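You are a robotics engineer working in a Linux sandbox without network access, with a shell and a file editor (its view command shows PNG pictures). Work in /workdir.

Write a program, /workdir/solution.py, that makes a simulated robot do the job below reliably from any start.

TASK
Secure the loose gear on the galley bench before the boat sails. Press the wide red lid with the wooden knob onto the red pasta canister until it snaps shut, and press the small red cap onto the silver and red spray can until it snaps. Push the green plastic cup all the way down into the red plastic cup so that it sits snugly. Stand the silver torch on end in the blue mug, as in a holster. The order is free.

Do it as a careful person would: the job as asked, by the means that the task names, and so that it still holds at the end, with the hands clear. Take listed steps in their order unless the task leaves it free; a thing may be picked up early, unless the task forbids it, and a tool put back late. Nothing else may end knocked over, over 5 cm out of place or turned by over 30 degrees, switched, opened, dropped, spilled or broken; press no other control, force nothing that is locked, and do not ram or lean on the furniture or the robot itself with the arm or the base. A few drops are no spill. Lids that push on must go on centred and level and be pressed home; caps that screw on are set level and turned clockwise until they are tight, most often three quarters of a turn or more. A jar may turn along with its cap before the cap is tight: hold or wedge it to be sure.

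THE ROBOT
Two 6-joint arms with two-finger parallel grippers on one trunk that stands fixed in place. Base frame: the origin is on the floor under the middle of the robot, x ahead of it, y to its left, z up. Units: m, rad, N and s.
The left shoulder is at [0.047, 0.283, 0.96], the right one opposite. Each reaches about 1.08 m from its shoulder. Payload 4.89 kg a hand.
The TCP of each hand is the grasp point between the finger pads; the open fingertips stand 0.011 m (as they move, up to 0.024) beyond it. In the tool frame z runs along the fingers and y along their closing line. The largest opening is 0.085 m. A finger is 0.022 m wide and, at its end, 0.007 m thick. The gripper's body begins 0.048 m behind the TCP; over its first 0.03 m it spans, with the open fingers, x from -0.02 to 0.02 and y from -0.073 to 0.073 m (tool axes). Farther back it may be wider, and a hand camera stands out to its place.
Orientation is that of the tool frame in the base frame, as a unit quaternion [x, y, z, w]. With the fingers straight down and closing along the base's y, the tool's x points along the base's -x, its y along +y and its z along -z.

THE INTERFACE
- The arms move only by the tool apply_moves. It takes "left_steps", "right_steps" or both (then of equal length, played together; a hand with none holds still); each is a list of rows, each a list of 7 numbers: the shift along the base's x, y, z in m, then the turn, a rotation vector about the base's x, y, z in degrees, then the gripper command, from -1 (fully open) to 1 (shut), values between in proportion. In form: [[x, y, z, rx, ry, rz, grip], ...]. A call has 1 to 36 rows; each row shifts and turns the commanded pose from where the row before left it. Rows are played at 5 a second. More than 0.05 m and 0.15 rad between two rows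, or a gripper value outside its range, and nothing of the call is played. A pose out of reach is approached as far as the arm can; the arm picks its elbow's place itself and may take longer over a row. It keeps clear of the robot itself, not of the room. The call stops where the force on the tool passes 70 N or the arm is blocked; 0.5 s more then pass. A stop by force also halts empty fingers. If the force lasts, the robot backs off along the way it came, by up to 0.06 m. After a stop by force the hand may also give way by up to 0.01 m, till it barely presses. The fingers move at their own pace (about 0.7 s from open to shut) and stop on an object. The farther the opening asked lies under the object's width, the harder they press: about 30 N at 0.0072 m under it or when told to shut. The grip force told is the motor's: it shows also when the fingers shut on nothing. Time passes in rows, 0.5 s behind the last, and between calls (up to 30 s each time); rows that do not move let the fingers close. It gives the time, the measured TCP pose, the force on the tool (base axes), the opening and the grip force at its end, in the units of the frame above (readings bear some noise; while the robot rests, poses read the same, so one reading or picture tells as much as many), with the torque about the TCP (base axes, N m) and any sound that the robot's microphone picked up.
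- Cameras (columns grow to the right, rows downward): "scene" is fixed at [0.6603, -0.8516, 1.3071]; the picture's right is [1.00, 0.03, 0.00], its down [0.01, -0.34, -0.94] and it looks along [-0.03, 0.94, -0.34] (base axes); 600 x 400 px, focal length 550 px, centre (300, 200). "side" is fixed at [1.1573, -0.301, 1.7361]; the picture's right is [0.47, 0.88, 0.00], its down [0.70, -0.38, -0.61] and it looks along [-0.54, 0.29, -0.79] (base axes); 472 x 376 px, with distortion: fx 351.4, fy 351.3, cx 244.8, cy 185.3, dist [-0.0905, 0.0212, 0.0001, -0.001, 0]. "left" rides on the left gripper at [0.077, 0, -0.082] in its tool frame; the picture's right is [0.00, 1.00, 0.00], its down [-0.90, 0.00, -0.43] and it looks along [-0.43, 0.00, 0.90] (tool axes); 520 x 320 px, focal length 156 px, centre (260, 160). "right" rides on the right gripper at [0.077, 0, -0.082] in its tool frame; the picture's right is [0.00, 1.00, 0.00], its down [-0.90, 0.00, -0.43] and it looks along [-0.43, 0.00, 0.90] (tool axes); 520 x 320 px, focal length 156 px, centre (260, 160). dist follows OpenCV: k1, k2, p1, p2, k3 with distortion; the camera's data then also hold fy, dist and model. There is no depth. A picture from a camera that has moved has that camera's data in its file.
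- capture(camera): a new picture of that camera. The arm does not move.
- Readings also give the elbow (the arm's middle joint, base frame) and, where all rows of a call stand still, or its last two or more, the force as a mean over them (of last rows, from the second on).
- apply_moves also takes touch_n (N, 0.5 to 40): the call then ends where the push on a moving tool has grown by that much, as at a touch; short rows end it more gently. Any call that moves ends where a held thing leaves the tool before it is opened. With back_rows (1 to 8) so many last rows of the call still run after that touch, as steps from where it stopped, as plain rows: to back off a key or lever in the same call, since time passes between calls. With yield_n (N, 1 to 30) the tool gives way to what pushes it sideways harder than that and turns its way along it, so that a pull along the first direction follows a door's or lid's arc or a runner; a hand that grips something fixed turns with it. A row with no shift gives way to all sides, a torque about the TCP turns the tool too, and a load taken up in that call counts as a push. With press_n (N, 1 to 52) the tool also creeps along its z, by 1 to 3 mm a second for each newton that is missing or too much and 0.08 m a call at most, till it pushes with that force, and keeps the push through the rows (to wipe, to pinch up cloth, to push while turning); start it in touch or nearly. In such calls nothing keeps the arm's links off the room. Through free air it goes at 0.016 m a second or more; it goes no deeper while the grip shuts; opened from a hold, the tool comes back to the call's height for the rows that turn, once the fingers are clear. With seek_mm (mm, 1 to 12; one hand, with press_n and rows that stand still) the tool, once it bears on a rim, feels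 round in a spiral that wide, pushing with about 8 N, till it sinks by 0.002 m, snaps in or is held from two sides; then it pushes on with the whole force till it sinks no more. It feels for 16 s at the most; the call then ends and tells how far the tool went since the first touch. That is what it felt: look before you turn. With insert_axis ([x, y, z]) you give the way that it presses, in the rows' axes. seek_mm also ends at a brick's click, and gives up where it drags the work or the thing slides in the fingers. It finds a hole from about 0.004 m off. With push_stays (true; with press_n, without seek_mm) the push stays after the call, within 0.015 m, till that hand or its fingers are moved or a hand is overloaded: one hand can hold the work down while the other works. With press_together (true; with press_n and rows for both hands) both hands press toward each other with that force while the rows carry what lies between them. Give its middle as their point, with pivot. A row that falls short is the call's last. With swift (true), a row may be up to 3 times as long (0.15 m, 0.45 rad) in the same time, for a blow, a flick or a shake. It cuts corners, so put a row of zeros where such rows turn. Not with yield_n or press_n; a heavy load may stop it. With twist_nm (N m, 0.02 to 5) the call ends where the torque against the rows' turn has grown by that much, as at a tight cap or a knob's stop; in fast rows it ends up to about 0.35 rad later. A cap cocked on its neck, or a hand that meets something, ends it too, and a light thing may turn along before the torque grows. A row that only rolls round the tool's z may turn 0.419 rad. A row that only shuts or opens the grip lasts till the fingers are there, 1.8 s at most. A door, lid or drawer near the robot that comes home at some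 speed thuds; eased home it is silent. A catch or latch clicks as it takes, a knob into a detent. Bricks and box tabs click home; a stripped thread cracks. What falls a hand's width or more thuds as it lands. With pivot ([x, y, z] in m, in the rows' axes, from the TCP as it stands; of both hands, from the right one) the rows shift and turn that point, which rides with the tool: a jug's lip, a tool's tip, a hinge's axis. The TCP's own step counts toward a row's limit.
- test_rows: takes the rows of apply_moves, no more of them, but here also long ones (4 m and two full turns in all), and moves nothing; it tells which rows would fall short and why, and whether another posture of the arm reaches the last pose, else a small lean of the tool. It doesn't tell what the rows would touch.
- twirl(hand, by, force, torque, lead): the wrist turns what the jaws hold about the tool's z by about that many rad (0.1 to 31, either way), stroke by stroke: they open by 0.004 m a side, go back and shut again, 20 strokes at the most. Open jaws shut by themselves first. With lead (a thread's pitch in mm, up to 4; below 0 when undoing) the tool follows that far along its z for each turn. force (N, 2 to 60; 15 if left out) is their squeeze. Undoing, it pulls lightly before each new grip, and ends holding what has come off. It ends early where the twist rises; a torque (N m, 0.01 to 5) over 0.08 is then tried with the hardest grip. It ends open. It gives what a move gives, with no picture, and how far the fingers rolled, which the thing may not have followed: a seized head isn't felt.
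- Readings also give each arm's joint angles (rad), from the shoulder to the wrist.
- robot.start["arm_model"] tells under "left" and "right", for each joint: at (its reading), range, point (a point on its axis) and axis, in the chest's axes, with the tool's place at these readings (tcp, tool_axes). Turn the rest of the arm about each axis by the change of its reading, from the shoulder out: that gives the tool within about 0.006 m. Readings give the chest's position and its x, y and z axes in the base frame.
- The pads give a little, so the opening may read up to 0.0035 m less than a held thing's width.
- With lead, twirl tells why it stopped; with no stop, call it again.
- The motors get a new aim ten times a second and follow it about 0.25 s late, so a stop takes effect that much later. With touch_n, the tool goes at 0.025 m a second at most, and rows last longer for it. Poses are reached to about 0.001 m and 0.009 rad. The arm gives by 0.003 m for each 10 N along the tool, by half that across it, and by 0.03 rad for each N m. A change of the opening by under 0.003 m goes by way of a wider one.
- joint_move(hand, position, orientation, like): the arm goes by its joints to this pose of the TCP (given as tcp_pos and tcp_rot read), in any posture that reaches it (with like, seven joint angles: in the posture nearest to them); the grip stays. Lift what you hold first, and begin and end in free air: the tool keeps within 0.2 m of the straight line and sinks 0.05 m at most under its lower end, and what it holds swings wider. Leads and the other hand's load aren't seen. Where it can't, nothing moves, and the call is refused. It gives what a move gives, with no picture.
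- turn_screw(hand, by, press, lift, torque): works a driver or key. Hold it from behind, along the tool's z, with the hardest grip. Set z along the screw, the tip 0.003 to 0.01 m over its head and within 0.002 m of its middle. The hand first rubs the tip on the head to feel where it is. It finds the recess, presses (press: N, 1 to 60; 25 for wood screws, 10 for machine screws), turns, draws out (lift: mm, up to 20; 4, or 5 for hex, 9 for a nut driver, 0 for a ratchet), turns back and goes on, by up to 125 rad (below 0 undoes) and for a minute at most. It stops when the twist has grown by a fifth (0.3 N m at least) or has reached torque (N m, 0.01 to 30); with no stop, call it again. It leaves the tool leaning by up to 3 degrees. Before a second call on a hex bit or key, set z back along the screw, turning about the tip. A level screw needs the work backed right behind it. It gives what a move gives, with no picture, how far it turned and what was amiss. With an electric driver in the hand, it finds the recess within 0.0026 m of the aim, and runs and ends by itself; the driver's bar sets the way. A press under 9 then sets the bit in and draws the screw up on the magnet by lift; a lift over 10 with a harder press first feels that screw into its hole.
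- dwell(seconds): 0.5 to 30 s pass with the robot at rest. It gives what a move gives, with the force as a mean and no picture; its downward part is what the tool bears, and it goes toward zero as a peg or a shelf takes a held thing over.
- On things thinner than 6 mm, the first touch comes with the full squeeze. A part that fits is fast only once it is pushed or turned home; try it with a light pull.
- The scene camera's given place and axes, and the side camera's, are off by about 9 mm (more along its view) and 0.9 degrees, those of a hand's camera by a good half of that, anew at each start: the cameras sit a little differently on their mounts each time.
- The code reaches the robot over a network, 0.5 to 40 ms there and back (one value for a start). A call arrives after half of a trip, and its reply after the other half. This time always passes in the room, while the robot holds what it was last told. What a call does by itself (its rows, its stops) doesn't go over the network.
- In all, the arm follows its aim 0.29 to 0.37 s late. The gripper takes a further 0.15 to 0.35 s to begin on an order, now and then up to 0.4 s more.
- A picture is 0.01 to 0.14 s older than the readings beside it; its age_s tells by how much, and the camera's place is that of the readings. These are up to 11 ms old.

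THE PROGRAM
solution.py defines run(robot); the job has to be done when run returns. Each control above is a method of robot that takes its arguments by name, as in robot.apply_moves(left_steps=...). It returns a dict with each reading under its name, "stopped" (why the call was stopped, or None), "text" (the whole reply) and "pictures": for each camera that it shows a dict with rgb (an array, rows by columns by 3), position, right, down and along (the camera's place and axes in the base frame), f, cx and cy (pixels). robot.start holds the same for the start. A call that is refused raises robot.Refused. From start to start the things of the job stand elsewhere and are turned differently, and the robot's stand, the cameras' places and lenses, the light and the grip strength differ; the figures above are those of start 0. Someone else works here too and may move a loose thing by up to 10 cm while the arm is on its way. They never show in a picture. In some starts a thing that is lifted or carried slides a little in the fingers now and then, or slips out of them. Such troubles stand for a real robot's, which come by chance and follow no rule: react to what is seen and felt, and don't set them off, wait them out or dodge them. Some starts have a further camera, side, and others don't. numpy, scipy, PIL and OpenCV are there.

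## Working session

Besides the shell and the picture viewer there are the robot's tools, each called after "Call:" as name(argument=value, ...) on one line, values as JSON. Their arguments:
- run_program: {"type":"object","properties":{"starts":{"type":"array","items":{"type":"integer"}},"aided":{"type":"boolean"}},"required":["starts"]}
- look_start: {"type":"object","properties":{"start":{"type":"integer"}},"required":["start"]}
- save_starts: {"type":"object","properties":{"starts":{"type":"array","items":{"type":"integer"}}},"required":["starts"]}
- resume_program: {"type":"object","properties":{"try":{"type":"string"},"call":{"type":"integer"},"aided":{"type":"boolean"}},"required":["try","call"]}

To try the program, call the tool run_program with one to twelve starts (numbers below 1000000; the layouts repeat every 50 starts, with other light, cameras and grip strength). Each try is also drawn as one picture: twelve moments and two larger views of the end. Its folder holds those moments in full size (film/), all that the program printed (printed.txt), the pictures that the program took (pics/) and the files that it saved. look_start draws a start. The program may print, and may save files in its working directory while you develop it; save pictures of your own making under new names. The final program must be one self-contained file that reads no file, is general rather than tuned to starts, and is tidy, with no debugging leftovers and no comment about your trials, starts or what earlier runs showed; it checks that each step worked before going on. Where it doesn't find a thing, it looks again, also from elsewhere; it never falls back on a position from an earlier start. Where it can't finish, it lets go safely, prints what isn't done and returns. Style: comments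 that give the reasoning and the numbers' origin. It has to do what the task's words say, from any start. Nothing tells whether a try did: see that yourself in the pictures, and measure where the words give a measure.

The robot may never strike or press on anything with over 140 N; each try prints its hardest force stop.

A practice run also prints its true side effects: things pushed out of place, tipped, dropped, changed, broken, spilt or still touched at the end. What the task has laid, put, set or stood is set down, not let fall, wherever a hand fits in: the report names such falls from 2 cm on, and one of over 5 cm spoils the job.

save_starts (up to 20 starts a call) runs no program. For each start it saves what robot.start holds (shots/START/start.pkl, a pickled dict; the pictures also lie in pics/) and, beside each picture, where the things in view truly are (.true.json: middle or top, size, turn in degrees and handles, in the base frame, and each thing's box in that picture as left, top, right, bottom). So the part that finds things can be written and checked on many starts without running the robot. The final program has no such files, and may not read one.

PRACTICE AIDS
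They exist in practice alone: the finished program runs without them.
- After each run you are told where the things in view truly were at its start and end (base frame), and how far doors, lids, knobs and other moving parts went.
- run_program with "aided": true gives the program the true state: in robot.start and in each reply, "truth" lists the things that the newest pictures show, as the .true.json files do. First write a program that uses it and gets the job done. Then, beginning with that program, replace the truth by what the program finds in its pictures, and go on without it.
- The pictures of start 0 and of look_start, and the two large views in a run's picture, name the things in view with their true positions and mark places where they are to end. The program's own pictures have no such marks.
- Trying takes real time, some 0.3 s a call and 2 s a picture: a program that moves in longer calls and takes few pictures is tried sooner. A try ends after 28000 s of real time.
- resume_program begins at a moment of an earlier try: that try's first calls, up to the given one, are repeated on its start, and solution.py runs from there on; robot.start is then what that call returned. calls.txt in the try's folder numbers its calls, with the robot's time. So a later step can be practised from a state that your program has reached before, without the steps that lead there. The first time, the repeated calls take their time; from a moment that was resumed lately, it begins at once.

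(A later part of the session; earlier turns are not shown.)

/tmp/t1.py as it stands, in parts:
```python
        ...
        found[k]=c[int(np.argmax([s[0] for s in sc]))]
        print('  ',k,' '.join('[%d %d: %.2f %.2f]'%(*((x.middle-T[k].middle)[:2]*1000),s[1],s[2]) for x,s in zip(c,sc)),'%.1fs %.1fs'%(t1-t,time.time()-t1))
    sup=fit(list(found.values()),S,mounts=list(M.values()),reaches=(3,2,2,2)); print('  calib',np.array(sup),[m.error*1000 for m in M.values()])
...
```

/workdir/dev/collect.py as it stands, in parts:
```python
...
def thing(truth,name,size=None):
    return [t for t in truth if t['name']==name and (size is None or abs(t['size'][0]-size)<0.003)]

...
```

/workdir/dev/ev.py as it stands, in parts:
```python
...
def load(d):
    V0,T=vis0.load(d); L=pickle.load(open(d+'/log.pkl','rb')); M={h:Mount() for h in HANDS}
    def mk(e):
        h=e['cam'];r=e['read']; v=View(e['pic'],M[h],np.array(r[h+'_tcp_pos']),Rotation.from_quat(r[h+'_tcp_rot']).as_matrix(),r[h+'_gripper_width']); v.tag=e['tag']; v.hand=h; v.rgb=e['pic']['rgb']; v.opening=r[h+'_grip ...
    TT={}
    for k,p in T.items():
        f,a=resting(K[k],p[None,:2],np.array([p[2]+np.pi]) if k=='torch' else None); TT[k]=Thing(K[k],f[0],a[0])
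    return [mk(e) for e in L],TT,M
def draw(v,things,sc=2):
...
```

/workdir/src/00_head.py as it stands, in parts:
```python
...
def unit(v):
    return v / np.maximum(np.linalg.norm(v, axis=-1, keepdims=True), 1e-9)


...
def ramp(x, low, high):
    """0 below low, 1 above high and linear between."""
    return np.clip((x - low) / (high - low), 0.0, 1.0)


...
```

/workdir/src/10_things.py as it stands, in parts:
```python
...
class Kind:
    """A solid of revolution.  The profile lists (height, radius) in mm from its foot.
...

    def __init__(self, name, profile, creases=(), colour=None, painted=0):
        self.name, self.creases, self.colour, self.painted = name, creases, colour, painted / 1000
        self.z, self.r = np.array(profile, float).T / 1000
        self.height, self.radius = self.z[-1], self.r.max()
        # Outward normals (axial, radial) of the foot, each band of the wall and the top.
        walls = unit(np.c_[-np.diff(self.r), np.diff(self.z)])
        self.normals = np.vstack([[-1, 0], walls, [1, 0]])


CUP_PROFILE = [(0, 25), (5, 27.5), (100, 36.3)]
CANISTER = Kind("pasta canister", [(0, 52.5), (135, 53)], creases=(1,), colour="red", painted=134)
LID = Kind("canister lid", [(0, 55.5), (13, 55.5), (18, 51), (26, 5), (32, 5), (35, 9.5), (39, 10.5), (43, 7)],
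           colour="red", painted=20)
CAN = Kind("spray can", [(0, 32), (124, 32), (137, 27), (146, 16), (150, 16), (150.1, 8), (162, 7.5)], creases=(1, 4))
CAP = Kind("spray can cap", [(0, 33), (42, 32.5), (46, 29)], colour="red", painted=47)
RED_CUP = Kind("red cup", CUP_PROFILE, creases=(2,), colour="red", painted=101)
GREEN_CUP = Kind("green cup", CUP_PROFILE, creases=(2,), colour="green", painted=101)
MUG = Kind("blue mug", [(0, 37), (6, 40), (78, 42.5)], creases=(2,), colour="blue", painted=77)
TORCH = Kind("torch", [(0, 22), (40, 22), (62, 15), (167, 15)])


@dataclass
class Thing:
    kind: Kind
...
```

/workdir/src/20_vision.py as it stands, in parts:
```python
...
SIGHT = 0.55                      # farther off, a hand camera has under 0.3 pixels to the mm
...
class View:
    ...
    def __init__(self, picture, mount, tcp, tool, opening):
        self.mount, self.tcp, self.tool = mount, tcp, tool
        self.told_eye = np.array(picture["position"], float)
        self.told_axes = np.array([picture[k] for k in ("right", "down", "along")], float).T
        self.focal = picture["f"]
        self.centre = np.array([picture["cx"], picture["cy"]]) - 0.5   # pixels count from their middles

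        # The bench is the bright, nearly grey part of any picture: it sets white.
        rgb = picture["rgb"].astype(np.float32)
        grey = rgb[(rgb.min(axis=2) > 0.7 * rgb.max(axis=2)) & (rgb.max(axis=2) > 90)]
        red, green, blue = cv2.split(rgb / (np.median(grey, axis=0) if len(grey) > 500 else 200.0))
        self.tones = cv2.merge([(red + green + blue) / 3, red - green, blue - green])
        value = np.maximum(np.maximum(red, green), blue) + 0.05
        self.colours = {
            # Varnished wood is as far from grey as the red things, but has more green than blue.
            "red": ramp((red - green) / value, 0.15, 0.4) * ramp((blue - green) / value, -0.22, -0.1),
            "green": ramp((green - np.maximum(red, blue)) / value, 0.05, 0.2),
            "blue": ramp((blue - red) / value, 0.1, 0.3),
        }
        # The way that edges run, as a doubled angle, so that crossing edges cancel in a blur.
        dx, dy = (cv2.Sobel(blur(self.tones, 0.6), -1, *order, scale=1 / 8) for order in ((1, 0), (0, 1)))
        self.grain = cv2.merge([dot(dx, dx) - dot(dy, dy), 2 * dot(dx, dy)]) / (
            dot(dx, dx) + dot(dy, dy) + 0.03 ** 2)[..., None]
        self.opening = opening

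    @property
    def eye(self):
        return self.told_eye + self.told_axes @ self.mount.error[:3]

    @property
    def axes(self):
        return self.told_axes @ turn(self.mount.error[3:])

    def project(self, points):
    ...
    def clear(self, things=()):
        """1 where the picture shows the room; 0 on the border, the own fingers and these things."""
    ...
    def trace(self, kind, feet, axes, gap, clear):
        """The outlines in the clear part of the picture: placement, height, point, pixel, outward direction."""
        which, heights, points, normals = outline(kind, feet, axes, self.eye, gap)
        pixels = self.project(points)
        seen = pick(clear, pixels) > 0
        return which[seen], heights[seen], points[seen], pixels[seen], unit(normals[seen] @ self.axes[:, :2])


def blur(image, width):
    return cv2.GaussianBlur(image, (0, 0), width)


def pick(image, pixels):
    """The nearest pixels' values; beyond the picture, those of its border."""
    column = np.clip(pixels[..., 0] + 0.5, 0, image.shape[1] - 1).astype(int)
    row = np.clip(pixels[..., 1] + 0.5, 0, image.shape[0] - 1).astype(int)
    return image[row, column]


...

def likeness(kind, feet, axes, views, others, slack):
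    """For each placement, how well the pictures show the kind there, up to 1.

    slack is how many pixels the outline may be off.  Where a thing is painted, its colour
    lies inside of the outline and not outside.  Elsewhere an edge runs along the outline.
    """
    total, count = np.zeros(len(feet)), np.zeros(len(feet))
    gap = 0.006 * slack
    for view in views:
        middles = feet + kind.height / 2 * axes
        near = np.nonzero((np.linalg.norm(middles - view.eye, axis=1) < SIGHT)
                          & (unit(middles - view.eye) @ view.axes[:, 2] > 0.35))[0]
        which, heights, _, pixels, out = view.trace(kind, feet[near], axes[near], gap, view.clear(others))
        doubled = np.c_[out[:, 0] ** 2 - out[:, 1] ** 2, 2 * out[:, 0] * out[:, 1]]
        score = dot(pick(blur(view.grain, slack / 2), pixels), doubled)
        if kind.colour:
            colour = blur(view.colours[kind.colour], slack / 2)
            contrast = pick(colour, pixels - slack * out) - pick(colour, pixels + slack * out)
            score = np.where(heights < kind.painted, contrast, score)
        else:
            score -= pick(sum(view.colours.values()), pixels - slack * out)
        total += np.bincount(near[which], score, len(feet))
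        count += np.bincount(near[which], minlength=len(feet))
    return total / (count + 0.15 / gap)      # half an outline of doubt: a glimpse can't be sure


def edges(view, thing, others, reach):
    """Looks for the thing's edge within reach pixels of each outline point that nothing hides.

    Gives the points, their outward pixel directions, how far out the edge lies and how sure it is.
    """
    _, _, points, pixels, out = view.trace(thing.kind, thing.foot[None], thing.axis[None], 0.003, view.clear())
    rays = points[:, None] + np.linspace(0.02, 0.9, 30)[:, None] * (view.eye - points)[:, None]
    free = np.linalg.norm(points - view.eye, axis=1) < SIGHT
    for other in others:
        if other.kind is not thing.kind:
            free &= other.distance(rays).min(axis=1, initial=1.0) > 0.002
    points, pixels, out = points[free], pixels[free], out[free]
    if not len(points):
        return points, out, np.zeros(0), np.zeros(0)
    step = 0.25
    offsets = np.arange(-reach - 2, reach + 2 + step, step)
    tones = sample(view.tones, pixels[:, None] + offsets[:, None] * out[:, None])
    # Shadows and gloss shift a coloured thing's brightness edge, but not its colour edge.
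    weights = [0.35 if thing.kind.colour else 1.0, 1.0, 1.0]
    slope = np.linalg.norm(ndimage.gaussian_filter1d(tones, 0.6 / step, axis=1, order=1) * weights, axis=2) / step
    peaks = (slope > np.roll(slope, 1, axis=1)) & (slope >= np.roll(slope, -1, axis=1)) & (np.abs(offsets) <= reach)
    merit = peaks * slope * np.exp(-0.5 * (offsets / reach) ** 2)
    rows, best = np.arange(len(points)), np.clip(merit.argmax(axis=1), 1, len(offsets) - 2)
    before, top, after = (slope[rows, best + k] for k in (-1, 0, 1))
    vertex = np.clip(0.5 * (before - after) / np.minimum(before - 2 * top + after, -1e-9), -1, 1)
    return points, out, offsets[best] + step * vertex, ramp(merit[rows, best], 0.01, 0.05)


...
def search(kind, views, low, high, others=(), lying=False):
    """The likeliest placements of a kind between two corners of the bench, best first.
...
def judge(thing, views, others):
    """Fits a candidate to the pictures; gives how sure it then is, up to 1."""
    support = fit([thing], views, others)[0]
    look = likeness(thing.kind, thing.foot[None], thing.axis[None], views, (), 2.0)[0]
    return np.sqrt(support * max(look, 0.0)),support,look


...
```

View /workdir/v/c.png

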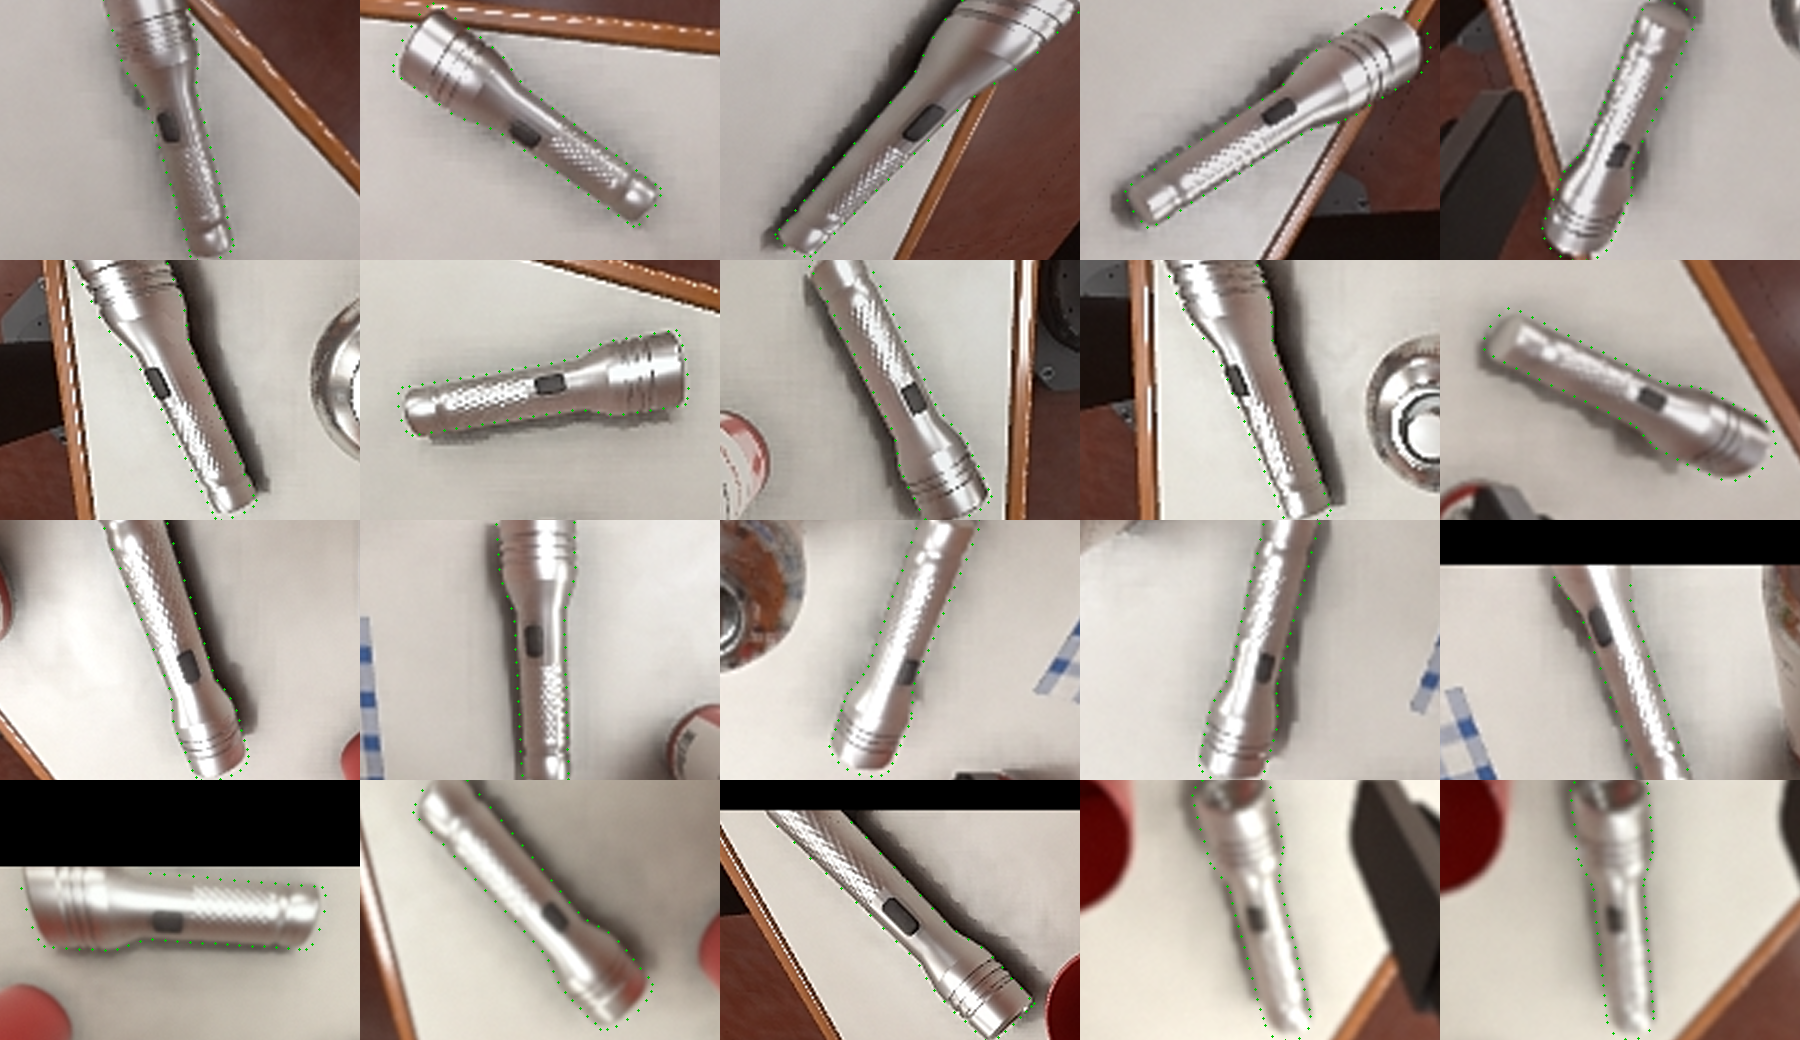

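```bash
cd /workdir; python3 - <<'E'
s=open('src/20_vision.py').read()
a=s.index('        self.colours = {'); b=s.index('        self.opening = opening')
s=s[:a]+'''        dx, dy = (cv2.Sobel(blur(self.tones, 0.6), -1, *order, scale=1 / 8) for order in ((1, 0), (0, 1)))
        steep = dot(dx, dx) + dot(dy, dy)
        # The way that edges run, as a doubled angle, so that crossing edges cancel in a blur.
        self.grain = cv2.merge([dot(dx, dx) - dot(dy, dy), 2 * dot(dx, dy)]) / (steep + 0.03 ** 2)[..., None]
        self.colours = {
            # Varnished wood is as far from grey as the red things, but has more green than blue.
            "red": ramp((red - green) / value, 0.15, 0.4) * ramp((blue - green) / value, -0.22, -0.1),
            "green": ramp((green - np.maximum(red, blue)) / value, 0.05, 0.2),
            "blue": ramp((blue - red) / value, 0.1, 0.3),
            # Bare metal is grey like the bench, but full of highlights.
            "silver": ramp(np.sqrt(steep), 0.015, 0.045) * ramp(np.abs(red - blue) / value, 0.4, 0.2),
        }
'''+s[b:]
a=s.index("        if kind.colour:\n"); b=s.index("        total += np")
s=s[:a]+'''        colour = blur(view.colours[kind.colour], slack / 2)
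        contrast = pick(colour, pixels - slack * out) - pick(colour, pixels + (slack + 3) * out)
        score = np.where(heights < kind.painted, 0.6 * contrast + 0.4 * score, score)
'''+s[b:]
s=s.replace("[0.35 if thing.kind.colour else 1.0, 1.0, 1.0]","[1.0 if thing.kind.colour == \"silver\" else 0.35, 1.0, 1.0]")
open('src/20_vision.py','w').write(s)
s=open('src/10_things.py').read()
s=s.replace("def __init__(self, name, profile, creases=(), colour=None, painted=0):","def __init__(self, name, profile, colour, painted=1000, creases=()):")
a=s.index('CUP_PROFILE ='); b=s.index('@dataclass')
s=s[:a]+'''CUP_PROFILE = [(0, 25), (5, 27.5), (100, 36.3)]
CANISTER = Kind("pasta canister", [(0, 52.5), (135, 53)], "red", painted=134, creases=(1,))
LID = Kind("canister lid", [(0, 55.5), (13, 55.5), (18, 51), (26, 5), (32, 5), (35, 9.5), (39, 10.5), (43, 7)],
           "red", painted=20)
CAN = Kind("spray can", [(0, 32), (124, 32), (137, 27), (146, 16), (150, 16), (150.1, 8), (162, 7.5)],
           "silver", creases=(1, 4))
CAP = Kind("spray can cap", [(0, 33), (42, 32.5), (46, 29)], "red")
RED_CUP = Kind("red cup", CUP_PROFILE, "red", creases=(2,))
GREEN_CUP = Kind("green cup", CUP_PROFILE, "green", creases=(2,))
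MUG = Kind("blue mug", [(0, 37), (6, 40), (78, 42.5)], "blue", painted=77, creases=(2,))
TORCH = Kind("torch", [(0, 22), (40, 21), (62, 14), (167, 14)], "silver")


'''+s[b:]
open('src/10_things.py','w').write(s)
E
time timeout 550 python3 /tmp/t1.py | sed 's/array//g' | grep -v calib
```

```text
runs/009_start10
 search 3.6s
   green [0 1: 0.80 0.62] [3 -192: 0.88 0.32] [377 -200: 0.48 0.13] [382 -479: 0.38 0.15] [-130 225: 0.34 0.16] 0.0s 1.6s
   canister [0 0: 0.84 0.61] [-113 -155: 0.37 0.35] [65 157: 0.18 0.17] [-60 587: 0.19 0.17] [182 841: 0.47 0.11] 0.0s 1.4s
   lid [-1 0: 0.97 0.77] [423 140: 0.69 0.24] [177 343: 0.11 0.15] [116 160: 0.27 0.18] [19 769: 0.21 0.17] 0.0s 2.0s
   mug [-1 0: 0.77 0.45] [85 -247: 0.39 0.29] [155 -95: 0.28 0.12] [104 485: 0.26 0.23] [423 -115: 0.14 0.19] 0.0s 1.6s
   red [0 0: 0.88 0.67] [-134 418: 0.34 0.38] [-146 -293: 0.24 0.32] [-2 193: 0.72 0.27] [-59 -147: 0.38 0.14] 0.0s 1.7s
   cap [0 0: 0.80 0.71] [138 -411: 0.36 0.37] [0 -741: 0.42 0.35] [74 -577: 0.00 0.20] [162 344: 0.32 0.22] 0.0s 1.6s
   can [486 -628: 0.63 0.28] [0 0: 0.76 0.36] [-95 -404: 0.37 0.14] [465 -436: 0.57 0.25] [161 319: 0.41 0.17] 0.9s 2.0s
   torch [2 4: 0.74 0.42] [5 6: 0.56 0.41] [17 1: 0.41 0.34] [283 390: 0.60 0.36] [282 387: 0.60 0.35] 10.7s 1.7s
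   green [0.633  1.2061] canister [-0.4621  0.4234] lid [-1.4621 -0.2239] mug [-0.9133  0.8795] red [0.0507 0.4749] cap [0.5823 0.9361] can [1.0954 0.2684] torch [2.258  3.2498] 0.999957529296543
runs/009_start18
 search 3.8s
   green [0 0: 0.84 0.67] [34 -432: 0.72 0.26] [-200 156: 0.28 0.12] [-150 -23: 0.38 0.13] [-208 -550: 0.20 0.14] 0.0s 1.3s
   canister [0 0: 0.84 0.61] [-140 -108: 0.44 0.43] [-119 651: 0.19 0.14] [207 870: 0.55 0.13] [-143 637: 0.17 0.14] 0.0s 1.1s
   lid [-2 0: 0.96 0.77] [307 156: 0.18 0.21] [17 764: 0.21 0.16] [144 111: 0.35 0.17] [423 139: 0.56 0.18] 0.0s 1.6s
   mug [-1 0: 0.84 0.54] [-69 -284: 0.25 0.23] [60 -182: 0.40 0.20] [-42 442: 0.19 0.16] [158 279: 0.37 0.20] 0.0s 1.3s
   red [0 0: 0.85 0.55] [-235 590: 0.28 0.30] [-251 -117: 0.25 0.29] [-33 433: 0.89 0.29] [-126 -33: 0.00 0.15] 0.0s 1.6s
   cap [0 1: 0.90 0.74] [1 -740: 0.41 0.38] [283 -575: 0.15 0.24] [100 -631: 0.36 0.18] [-39 -744: 0.18 0.17] 0.0s 1.4s
   can [0 0: 0.75 0.39] [461 -339: 0.53 0.27] [463 -522: 0.39 0.18] [154 323: 0.57 0.19] [474 -248: 0.47 0.17] 0.7s 1.7s
   torch [13 12: 0.48 0.43] [14 5: 0.53 0.43] [0 2: 0.48 0.42] [260 400: 0.61 0.39] [263 295: 0.64 0.37] 10.5s 1.8s
   green [0.8244 0.6883] canister [-0.0293 -0.0233] lid [-2.1796 -0.3654] mug [-1.4527  0.6606] red [-0.5097  0.046 ] cap [-0.0033  1.162 ] can [0.2904 0.5614] torch [261.6894 400.5606] 0.8890037338256351
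runs/009_start35
 search 4.7s
   green [0 1: 0.85 0.68] [66 -22: 0.15 0.16] [-165 -178: 0.86 0.32] [-322 -516: 0.38 0.14] [-295 191: 0.33 0.15] 0.0s 1.3s
   canister [0 1: 0.90 0.68] [-164 -198: 0.34 0.35] [82 -346: 0.18 0.13] [-143 562: 0.13 0.15] [91 780: 0.45 0.12] 0.0s 1.0s
   lid [0 0: 0.97 0.80] [168 204: 0.50 0.35] [174 361: 0.19 0.19] [15 765: 0.18 0.20] [38 727: 0.12 0.19] 0.0s 1.5s
   mug [-1 1: 0.81 0.52] [8 -192: 0.37 0.26] [343 343: 0.28 0.13] [33 519: 0.17 0.18] [183 716: 0.28 0.15] 0.0s 1.4s
   red [0 1: 0.86 0.70] [-150 -338: 0.33 0.32] [-130 371: 0.33 0.38] [1 -185: 0.39 0.21] [165 182: 0.80 0.29] 0.0s 1.4s
   cap [-1 1: 0.82 0.74] [131 -365: 0.39 0.39] [126 -546: 1.00 0.36] [-3 -726: 0.34 0.35] [-41 -735: 0.38 0.31] 0.0s 1.5s
   can [0 0: 0.73 0.33] [250 224: 0.36 0.21] [319 434: 0.45 0.19] [483 191: 0.46 0.17] [126 -119: 0.20 0.15] 0.9s 2.7s
   torch [0 5: 0.74 0.43] [8 1: 0.46 0.44] [7 4: 0.46 0.41] [185 321: 0.58 0.35] [190 321: 0.66 0.33] 9.5s 2.0s
   green [-0.2573  1.7931] canister [0.6534 1.1252] lid [-0.2201 -0.1822] mug [-1.3196  1.0914] red [-0.4141  1.4265] cap [-1.8721  1.4965] can [-1.0371  0.191 ] torch [-0.702   4.8271] 0.9999932692049246
runs/009_start5
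 search 4.9s
   green [0 0: 0.83 0.62] [-18 130: 0.86 0.29] [-111 512: 0.42 0.17] [-147 -97: 0.35 0.17] [-180 367: 0.23 0.14] 0.0s 1.5s
   canister [0 0: 0.93 0.74] [-245 -86: 0.40 0.38] [17 -215: 0.21 0.16] [14 902: 0.50 0.18] [-246 667: 0.12 0.14] 0.0s 1.1s
   lid [0 0: 0.97 0.79] [250 87: 0.80 0.37] [14 767: 0.14 0.18] [35 722: 0.11 0.16] [130 379: 0.11 0.14] 0.0s 1.6s
   mug [-1 0: 0.87 0.53] [25 -115: 0.33 0.28] [48 615: 0.21 0.22] [164 95: 0.22 0.21] [137 194: 0.17 0.17] 0.0s 1.4s
   red [0 0: 0.86 0.68] [-92 381: 0.42 0.39] [-107 -325: 0.32 0.34] [109 -257: 0.35 0.26] [19 -130: 0.84 0.28] 0.0s 1.6s
   cap [-1 1: 0.59 0.73] [0 -731: 0.46 0.38] [214 -636: 1.00 0.38] [94 -377: 0.28 0.37] [-43 -738: 0.42 0.24] 0.0s 1.4s
   can [0 0: 0.68 0.38] [308 468: 0.46 0.17] [517 -300: 0.42 0.22] [277 394: 0.47 0.18] [270 334: 0.39 0.14] 0.9s 2.7s
   torch [237 423: 0.52 0.47] [-1 2: 0.78 0.42] [237 481: 0.61 0.42] [236 540: 0.57 0.40] [238 423: 0.54 0.36] 12.8s 2.3s
   green [0.3697 0.3125] canister [0.8699 0.1285] lid [ 0.4538 -0.1275] mug [-1.1335  0.1287] red [-0.0413 -0.1835] cap [-1.529   1.5517] can [-0.4429 -0.5529] torch [-1.7948  2.6222] 0.9999921540799491
real	2m25.999s
user	2m35.433s
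sys	0m5.071s
```

```bash
cd /workdir; python3 - <<'E'
s=open('src/20_vision.py').read()
a=s.index("        contrast = pick(colour"); b=s.index("        total += np")
s=s[:a]+'''        contrast = pick(colour, pixels - slack * out) * (1 - pick(colour, pixels + (slack + 3) * out)) ** 2
        score = np.where(heights < kind.painted, contrast * (0.5 + 0.5 * score), score)
'''+s[b:]
open('src/20_vision.py','w').write(s)
E
time timeout 550 python3 /tmp/t1.py | sed 's/array//g' | grep -v calib | cut -c1-150
```

```text
runs/009_start10
 search 4.7s
   green [1 0: 0.83 0.58] [4 41: 0.27 0.10] [352 -300: 0.25 0.03] [0 -67: 0.16 0.06] [30 -28: 0.17 0.07] 0.0s 1.7s
   canister [-113 -155: 0.38 0.33] [0 0: 0.72 0.48] [162 -284: 0.15 0.16] [65 156: 0.18 0.13] [-113 593: 0.15 0.14] 0.0s 1.6s
   lid [-1 0: 0.97 0.74] [170 347: 0.12 0.12] [-2 731: 0.17 0.14] [42 732: 0.19 0.13] [-179 -124: 0.17 0.08] 0.0s 2.2s
   mug [0 0: 0.74 0.43] [86 -227: 0.21 0.18] [421 -115: 0.15 0.18] [610 -133: 0.28 0.16] [180 -101: 0.00 0.18] 0.0s 1.7s
   red [0 0: 0.90 0.59] [-135 418: 0.34 0.36] [-145 -292: 0.22 0.25] [-58 -150: 0.35 0.09] [-175 -272: 0.15 0.09] 0.0s 1.9s
   cap [0 1: 0.82 0.65] [138 -411: 0.33 0.29] [-17 -716: 0.39 0.29] [74 -575: 0.28 0.13] [162 344: 0.32 0.18] 0.0s 1.5s
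   can [0 0: 0.73 0.27] [486 -627: 0.67 0.17] [462 -436: 0.52 0.21] [-88 -404: 0.30 0.15] [159 313: 0.51 0.17] 1.2s 2.4s
   torch [4 6: 0.56 0.29] [2 2: 0.73 0.31] [16 2: 0.39 0.27] [283 382: 0.59 0.26] [68 93: 0.33 0.20] 10.0s 1.9s
   green [0.6726 1.1721] canister [-0.3546  0.3364] lid [-1.4515 -0.182 ] mug [-0.9074  0.8905] red [0.0645 0.4016] cap [0.5749 0.9189] can [1.0838 0.
runs/009_start18
 search 4.5s
   green [0 0: 0.84 0.63] [312 -356: 0.27 0.04] [72 0: 0.25 0.06] [33 -21: 0.18 0.06] [0 -71: 0.30 0.03] 0.0s 1.7s
   canister [0 0: 0.84 0.51] [-140 -108: 0.44 0.40] [-143 638: 0.17 0.14] [134 -261: 0.09 0.09] [-85 475: 0.18 0.10] 0.0s 1.6s
   lid [-2 0: 0.96 0.73] [307 156: 0.18 0.17] [8 762: 0.17 0.14] [37 729: 0.11 0.13] [-178 879: 0.20 0.10] 0.0s 1.9s
   mug [-1 0: 0.84 0.50] [-63 -282: 0.23 0.22] [158 279: 0.37 0.18] [292 -161: 0.12 0.17] [60 -182: 0.41 0.14] 0.0s 2.1s
   red [0 0: 0.85 0.52] [-235 590: 0.28 0.30] [-252 -117: 0.26 0.25] [68 -345: 0.24 0.16] [-128 -21: 0.29 0.12] 0.0s 2.0s
   cap [0 1: 0.90 0.69] [1 -737: 0.37 0.37] [-43 -730: 0.33 0.18] [283 -575: 0.15 0.21] [238 -594: 0.42 0.21] 0.0s 1.5s
   can [0 0: 0.75 0.28] [463 -522: 0.40 0.20] [461 -339: 0.53 0.24] [156 390: 0.58 0.16] [439 -469: 0.35 0.14] 1.1s 2.0s
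   torch [12 14: 0.50 0.35] [14 5: 0.53 0.30] [0 2: 0.49 0.34] [281 -507: 0.36 0.27] [260 400: 0.60 0.29] 9.8s 1.9s
   green [0.8294 0.6852] canister [-0.0286 -0.0209] lid [-2.182  -0.3638] mug [-1.4476  0.663 ] red [-0.5132  0.0446] cap [0.0037 1.1598] can [0.2928 
runs/009_start35
 search 3.6s
   green [0 1: 0.85 0.64] [67 -22: 0.14 0.14] [-28 11: 0.37 0.14] [81 3: 0.15 0.07] [-31 -62: 0.20 0.04] 0.0s 1.0s
   canister [0 1: 0.90 0.63] [-164 -198: 0.34 0.33] [82 -346: 0.18 0.14] [-12 125: 0.15 0.13] [-143 562: 0.14 0.12] 0.0s 1.3s
   lid [0 0: 0.97 0.78] [168 204: 0.52 0.31] [174 361: 0.19 0.15] [16 765: 0.17 0.15] [41 730: 0.16 0.16] 0.0s 2.4s
   mug [-1 1: 0.82 0.46] [343 343: 0.29 0.11] [8 -192: 0.37 0.18] [183 712: 0.27 0.16] [185 605: 0.26 0.16] 0.0s 1.4s
   red [0 1: 0.86 0.63] [-150 -338: 0.33 0.27] [-130 372: 0.30 0.37] [2 -186: 0.39 0.19] [21 -136: 0.31 0.15] 0.0s 1.7s
   cap [-1 1: 0.83 0.68] [131 -375: 0.33 0.34] [126 -546: 1.00 0.30] [-29 -718: 0.27 0.25] [-39 -750: 0.39 0.27] 0.0s 1.4s
   can [0 0: 0.73 0.25] [250 229: 0.42 0.17] [315 416: 0.57 0.17] [482 191: 0.44 0.15] [104 -381: 0.22 0.11] 1.2s 2.8s
   torch [9 2: 0.44 0.29] [0 5: 0.74 0.30] [342 -258: 0.33 0.18] [185 321: 0.57 0.25] [7 4: 0.47 0.28] 12.3s 2.2s
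   green [-0.2627  1.7932] canister [0.6518 1.1255] lid [-0.2202 -0.1815] mug [-1.317   1.0893] red [-0.4156  1.4227] cap [-1.8657  1.4944] can [-1.02
runs/009_start5
 search 4.1s
   green [0 0: 0.83 0.58] [46 9: 0.09 0.05] [324 -2: 0.22 0.04] [30 65: 0.09 0.04] [-6 70: 0.14 0.05] 0.0s 1.5s
   canister [0 0: 0.93 0.70] [-245 -86: 0.40 0.37] [17 -215: 0.21 0.18] [-246 667: 0.12 0.13] [-199 648: 0.16 0.15] 0.0s 1.6s
   lid [0 0: 0.97 0.77] [250 87: 0.80 0.33] [13 767: 0.14 0.14] [25 718: 0.10 0.13] [-193 351: 0.11 0.11] 0.0s 2.3s
   mug [-1 0: 0.87 0.45] [25 -115: 0.34 0.21] [164 95: 0.22 0.15] [191 799: 0.19 0.18] [41 588: 0.11 0.14] 0.0s 1.5s
   red [0 0: 0.86 0.63] [-92 381: 0.42 0.37] [-107 -325: 0.32 0.28] [129 -250: 0.29 0.23] [121 -278: 0.36 0.23] 0.0s 1.6s
   cap [-1 1: 0.59 0.67] [0 -731: 0.46 0.37] [214 -636: 1.00 0.34] [-43 -738: 0.42 0.26] [94 -377: 0.28 0.30] 0.0s 1.7s
   can [0 0: 0.68 0.29] [308 468: 0.46 0.15] [269 386: 0.44 0.17] [527 128: 0.36 0.17] [228 351: 0.35 0.17] 1.1s 2.3s
   torch [237 423: 0.52 0.38] [237 483: 0.61 0.31] [-1 2: 0.79 0.32] [238 536: 0.51 0.29] [238 422: 0.51 0.29] 10.7s 2.1s
   green [0.3697 0.3093] canister [0.8719 0.1271] lid [ 0.4522 -0.1264] mug [-1.1242  0.1427] red [-0.0375 -0.184 ] cap [-1.5166  1.5349] can [-0.4496
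real	2m37.725s
user	2m47.374s
sys	0m4.594s
```

```bash
cd /workdir; cat > /tmp/t2.py <<'E'
exec(open('/workdir/dev/ev.py').read())
import copy
V,T,M=load('runs/009_start5'); S=[v for v in V if v.tag=='survey']
fit([copy.copy(T[k]) for k in T if k!='torch'],S,mounts=list(M.values()),reaches=(8,6,4,3,2,2,2))
c=search(TORCH,S,(0.42,-0.56),(1.12,0.66),[T[k] for k in T if k!='torch'],lying=True)
print([(x.middle,x.axis) for x in c])
rows=[]
for i in (1,3,5):
    v=S[i]; g=(np.clip(v.colours['silver'],0,1)*255).astype(np.uint8); 
    rows.append(np.hstack([draw(v,c[:3],1.2),cv2.resize(cv2.merge([g,g,g]),None,fx=1.2,fy=1.2)]))
cv2.imwrite('v/c.png',np.vstack(rows))
E
python3 /tmp/t2.py | cut -c1-600
```

```text
[(array([0.848 , 0.404 , 0.8786]), array([-0.    , -0.9985, -0.0549])), (array([0.848 , 0.468 , 0.8786]), array([-0.    , -0.9985, -0.0549])), (array([ 0.612 , -0.016 ,  0.8786]), array([-0.6584,  0.7507, -0.0549])), (array([0.848 , 0.508 , 0.8786]), array([-0.    , -0.9985, -0.0549])), (array([0.848 , 0.404 , 0.8786]), array([-0.0653,  0.9964, -0.0549]))]
```

View /workdir/v/c.png

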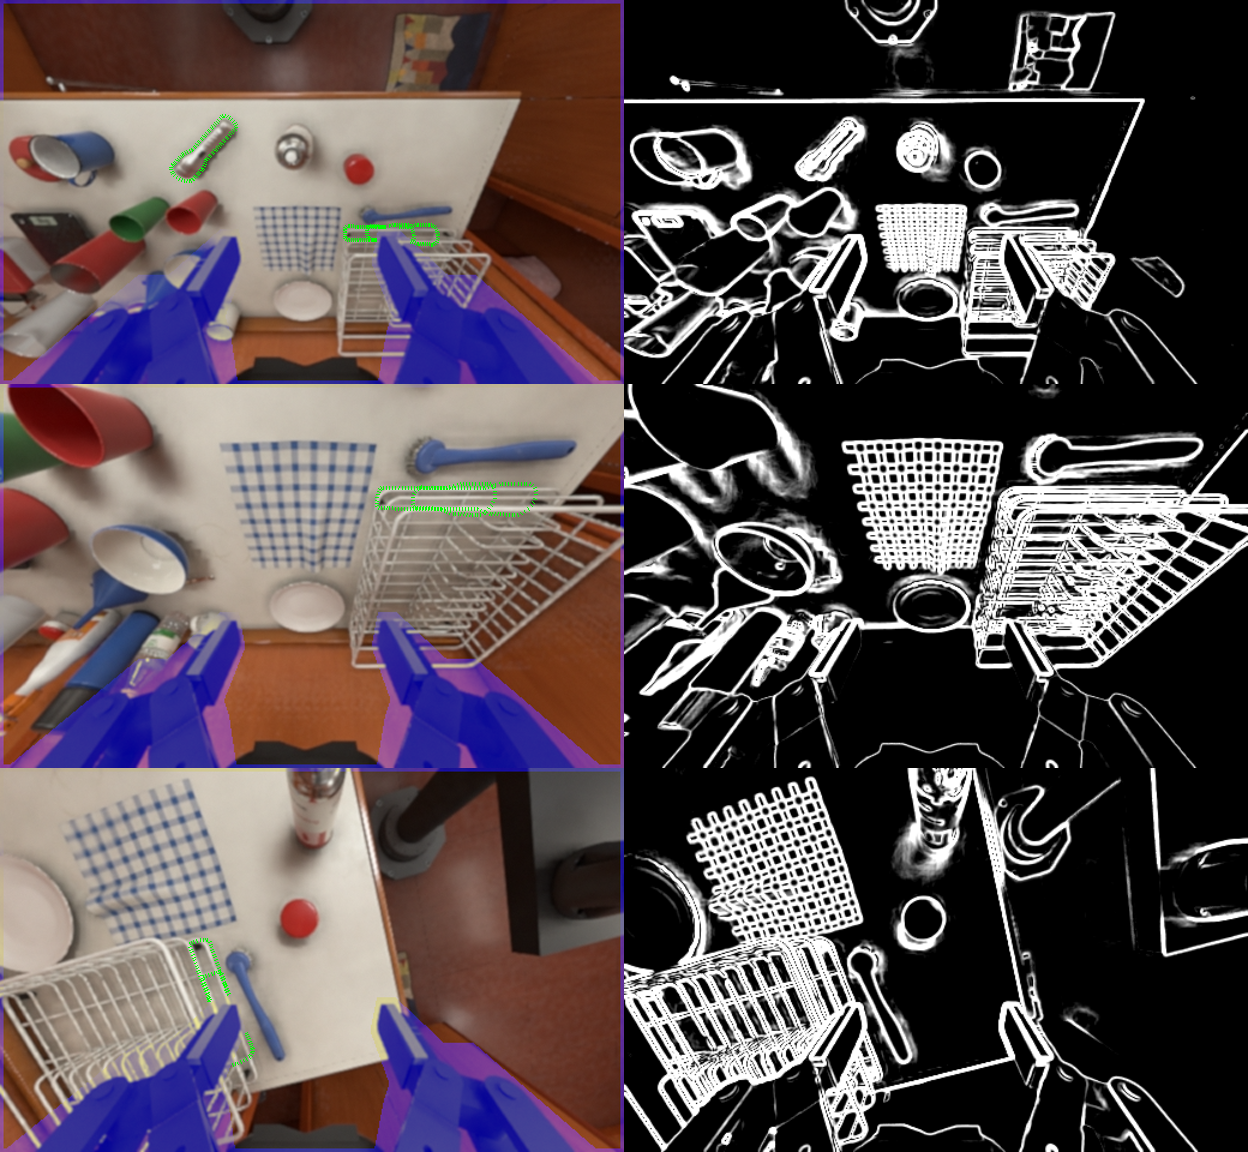

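```bash
cd /workdir; python3 - <<'E'
s=open('src/20_vision.py').read()
a=s.index('def likeness'); b=s.index('def edges')
s=s[:a]+'''def likeness(kind, feet, axes, views, others, slack):
    """For each placement, how well the pictures show the kind there, up to 1.

    An edge runs along the outline, and the kind's colour lies inside of it and not outside.
    slack is how many pixels the outline may be off.
    """
    gap = 0.006 * slack
    middles = feet + kind.height / 2 * axes
    sums = np.zeros((5, len(feet)))
    for view in views:
        rays = middles - view.eye
        near = np.nonzero((np.linalg.norm(rays, axis=1) < SIGHT) & (unit(rays) @ view.axes[:, 2] > 0.35))[0]
        which, heights, _, pixels, out = view.trace(kind, feet[near], axes[near], gap, view.clear(others))
        doubled = np.c_[out[:, 0] ** 2 - out[:, 1] ** 2, 2 * out[:, 0] * out[:, 1]]
        colour, painted = blur(view.colours[kind.colour], slack / 2), heights < kind.painted
        for total, values in zip(sums, (np.ones(len(which)), painted, dot(pick(blur(view.grain, slack / 2), pixels), doubled),
                                        painted * pick(colour, pixels - slack * out),
                                        pick(colour, pixels + (slack + 5) * out))):
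            total += np.bincount(near[which], values, len(feet))
    count, painted, along, inside, outside = sums
    doubt = 0.15 / gap                 # half an outline: a glimpse can't be sure
    global DBG; DBG=(along/(count+1e-9),inside/(painted+1e-9),outside/(count+1e-9),count)
    return (0.2 + along / (count + doubt)) / 1.2 * inside / (painted + 1) * (1 - outside / (count + 1)) ** 4


'''+s[b:]
s=s.replace("    return np.sqrt(support * max(look, 0.0)),support,look","    return np.sqrt(support * max(look, 0.0)),support,look,*[d[0] for d in DBG]")
open('src/20_vision.py','w').write(s)
s=open('/tmp/t1.py').read()
s=s.replace("'[%d %d: %.2f %.2f]'%(*((x.middle-T[k].middle)[:2]*1000),s[1],s[2]) for x,s in zip(c,sc))","'[%d %d: s%.2f l%.2f g%.2f i%.2f o%.2f n%d]'%(*((x.middle-T[k].middle)[:2]*1000),*s[1:]) for x,s in sorted(zip(c,sc),key=lambda z:-z[1][0])[:4 if k=='torch' else 2])")
open('/tmp/t1.py','w').write(s)
E
time timeout 550 python3 /tmp/t1.py | sed 's/array//g' | grep -v calib | grep -v '] lid'| cut -c1-190
```

```text
runs/009_start10
 search 4.3s
   green [0 1: s0.80 l0.25 g0.73 i0.78 o0.19 n270] [4 41: s0.26 l0.04 g0.10 i0.45 o0.23 n270] 0.0s 1.4s
   canister [0 0: s0.84 l0.22 g0.77 i0.30 o0.01 n198] [-113 -155: s0.38 l0.20 g0.34 i0.71 o0.10 n173] 0.0s 1.7s
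   lid [-1 0: s0.97 l0.35 g0.85 i0.92 o0.17 n114] [332 1038: s0.54 l0.04 g0.31 i0.18 o0.08 n14] 0.0s 2.4s
   mug [-1 0: s0.77 l0.16 g0.53 i0.37 o0.07 n185] [242 684: s0.27 l0.08 g0.11 i0.40 o0.06 n104] 0.0s 2.2s
   red [0 0: s0.88 l0.24 g0.83 i0.83 o0.23 n305] [-134 418: s0.34 l0.15 g0.43 i0.53 o0.12 n121] 0.0s 1.9s
   cap [0 1: s0.80 l0.60 g0.83 i0.79 o0.00 n92] [138 -411: s0.37 l0.12 g0.40 i0.62 o0.20 n176] 0.0s 1.9s
   can [486 -628: s0.63 l0.05 g0.66 i0.65 o0.40 n18] [473 -335: s0.33 l0.05 g0.16 i0.34 o0.16 n110] 1.5s 2.4s
   torch [3 5: s0.69 l0.13 g0.55 i0.80 o0.27 n143] [11 4: s0.51 l0.13 g0.45 i0.85 o0.27 n136] [623 -527: s0.47 l0.00 g0.00 i0.00 o0.00 n0] [632 -562: s0.81 l0.00 g0.00 i0.00 o0.00 n0] 11.7s 
runs/009_start18
 search 4.0s
   green [1 0: s0.85 l0.31 g0.76 i0.84 o0.17 n219] [72 0: s0.26 l0.03 g0.06 i0.29 o0.18 n237] 0.0s 1.2s
   canister [0 0: s0.77 l0.22 g0.74 i0.37 o0.06 n249] [-140 -107: s0.45 l0.25 g0.44 i0.75 o0.10 n183] 0.0s 1.3s
   lid [-1 0: s0.96 l0.39 g0.86 i0.87 o0.14 n124] [143 109: s0.55 l0.06 g0.29 i0.18 o0.03 n174] 0.0s 1.6s
   mug [-1 0: s0.82 l0.26 g0.57 i0.49 o0.03 n206] [97 630: s0.30 l0.10 g0.15 i0.45 o0.04 n94] 0.0s 1.3s
   red [-1 0: s0.89 l0.21 g0.68 i0.72 o0.20 n229] [-235 590: s0.30 l0.11 g0.34 i0.46 o0.14 n100] 0.0s 1.2s
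   cap [0 1: s0.91 l0.66 g0.85 i0.86 o0.00 n78] [1 -739: s0.39 l0.09 g0.44 i0.84 o0.32 n82] 0.0s 1.1s
   can [0 0: s0.76 l0.05 g0.56 i0.74 o0.43 n273] [441 -470: s0.33 l0.04 g0.10 i0.37 o0.17 n98] 0.9s 1.9s
   torch [12 12: s0.49 l0.12 g0.47 i0.82 o0.27 n145] [300 -506: s0.29 l0.11 g0.27 i0.42 o0.09 n185] [585 -550: s0.60 l0.04 g0.40 i0.49 o0.32 n32] [244 -374: s0.45 l0.02 g0.12 i0.23 o0.21 n20
runs/009_start35
 search 3.0s
   green [0 2: s0.84 l0.29 g0.79 i0.92 o0.20 n126] [26 -7: s0.19 l0.08 g0.21 i0.75 o0.25 n112] 0.0s 0.9s
   canister [0 1: s0.90 l0.40 g0.75 i0.74 o0.08 n413] [-164 -198: s0.34 l0.20 g0.35 i0.71 o0.11 n191] 0.0s 1.1s
   lid [0 0: s0.97 l0.39 g0.86 i0.94 o0.16 n140] [168 203: s0.51 l0.06 g0.33 i0.71 o0.33 n261] 0.0s 1.5s
   mug [-1 1: s0.80 l0.19 g0.62 i0.31 o0.02 n223] [177 741: s0.28 l0.09 g0.11 i0.45 o0.06 n78] 0.0s 1.2s
   red [0 2: s0.87 l0.26 g0.83 i0.89 o0.22 n256] [-130 372: s0.30 l0.16 g0.39 i0.56 o0.12 n143] 0.0s 1.3s
   cap [-1 1: s0.82 l0.65 g0.85 i0.83 o0.00 n97] [126 -546: s1.00 l0.06 g0.33 i0.92 o0.36 n175] 0.0s 1.2s
   can [0 0: s0.73 l0.05 g0.47 i0.78 o0.42 n204] [334 457: s0.55 l0.04 g0.17 i0.73 o0.30 n16] 0.8s 2.4s
   torch [6 5: s0.54 l0.20 g0.51 i0.82 o0.19 n242] [8 2: s0.45 l0.13 g0.47 i0.82 o0.27 n242] [219 -479: s0.35 l0.12 g0.26 i0.36 o0.03 n136] [119 401: s0.27 l0.12 g0.29 i0.44 o0.07 n89] 10.1s
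runs/009_start5
 search 2.8s
   green [0 0: s0.83 l0.29 g0.74 i0.75 o0.16 n236] [340 -16: s0.25 l0.01 g0.12 i0.07 o0.05 n82] 0.0s 1.1s
   canister [0 0: s0.94 l0.46 g0.79 i0.81 o0.08 n281] [-245 -86: s0.40 l0.25 g0.38 i0.74 o0.08 n177] 0.0s 1.0s
   lid [0 0: s0.97 l0.36 g0.86 i0.94 o0.17 n118] [250 87: s0.80 l0.07 g0.38 i0.75 o0.34 n152] 0.0s 1.4s
   mug [191 801: s0.19 l0.11 g0.17 i0.50 o0.07 n93] [201 670: s0.21 l0.07 g0.09 i0.38 o0.07 n171] 0.0s 1.4s
   red [0 0: s0.86 l0.28 g0.82 i0.84 o0.20 n309] [-92 381: s0.42 l0.17 g0.47 i0.51 o0.10 n127] 0.0s 1.3s
   cap [-1 1: s0.58 l0.65 g0.87 i0.82 o0.00 n87] [209 -642: s1.00 l0.04 g0.31 i0.99 o0.43 n125] 0.0s 1.2s
   can [0 0: s0.69 l0.06 g0.54 i0.75 o0.40 n269] [517 -300: s0.42 l0.07 g0.20 i0.41 o0.15 n108] 0.9s 1.7s
   torch [316 672: s0.70 l0.08 g0.65 i0.77 o0.31 n12] [317 663: s0.59 l0.06 g0.76 i0.53 o0.29 n7] [177 451: s0.34 l0.08 g0.39 i0.54 o0.26 n159] [176 503: s0.36 l0.06 g0.37 i0.33 o0.20 n116] 
real	2m15.021s
user	2m24.550s
sys	0m4.371s
```

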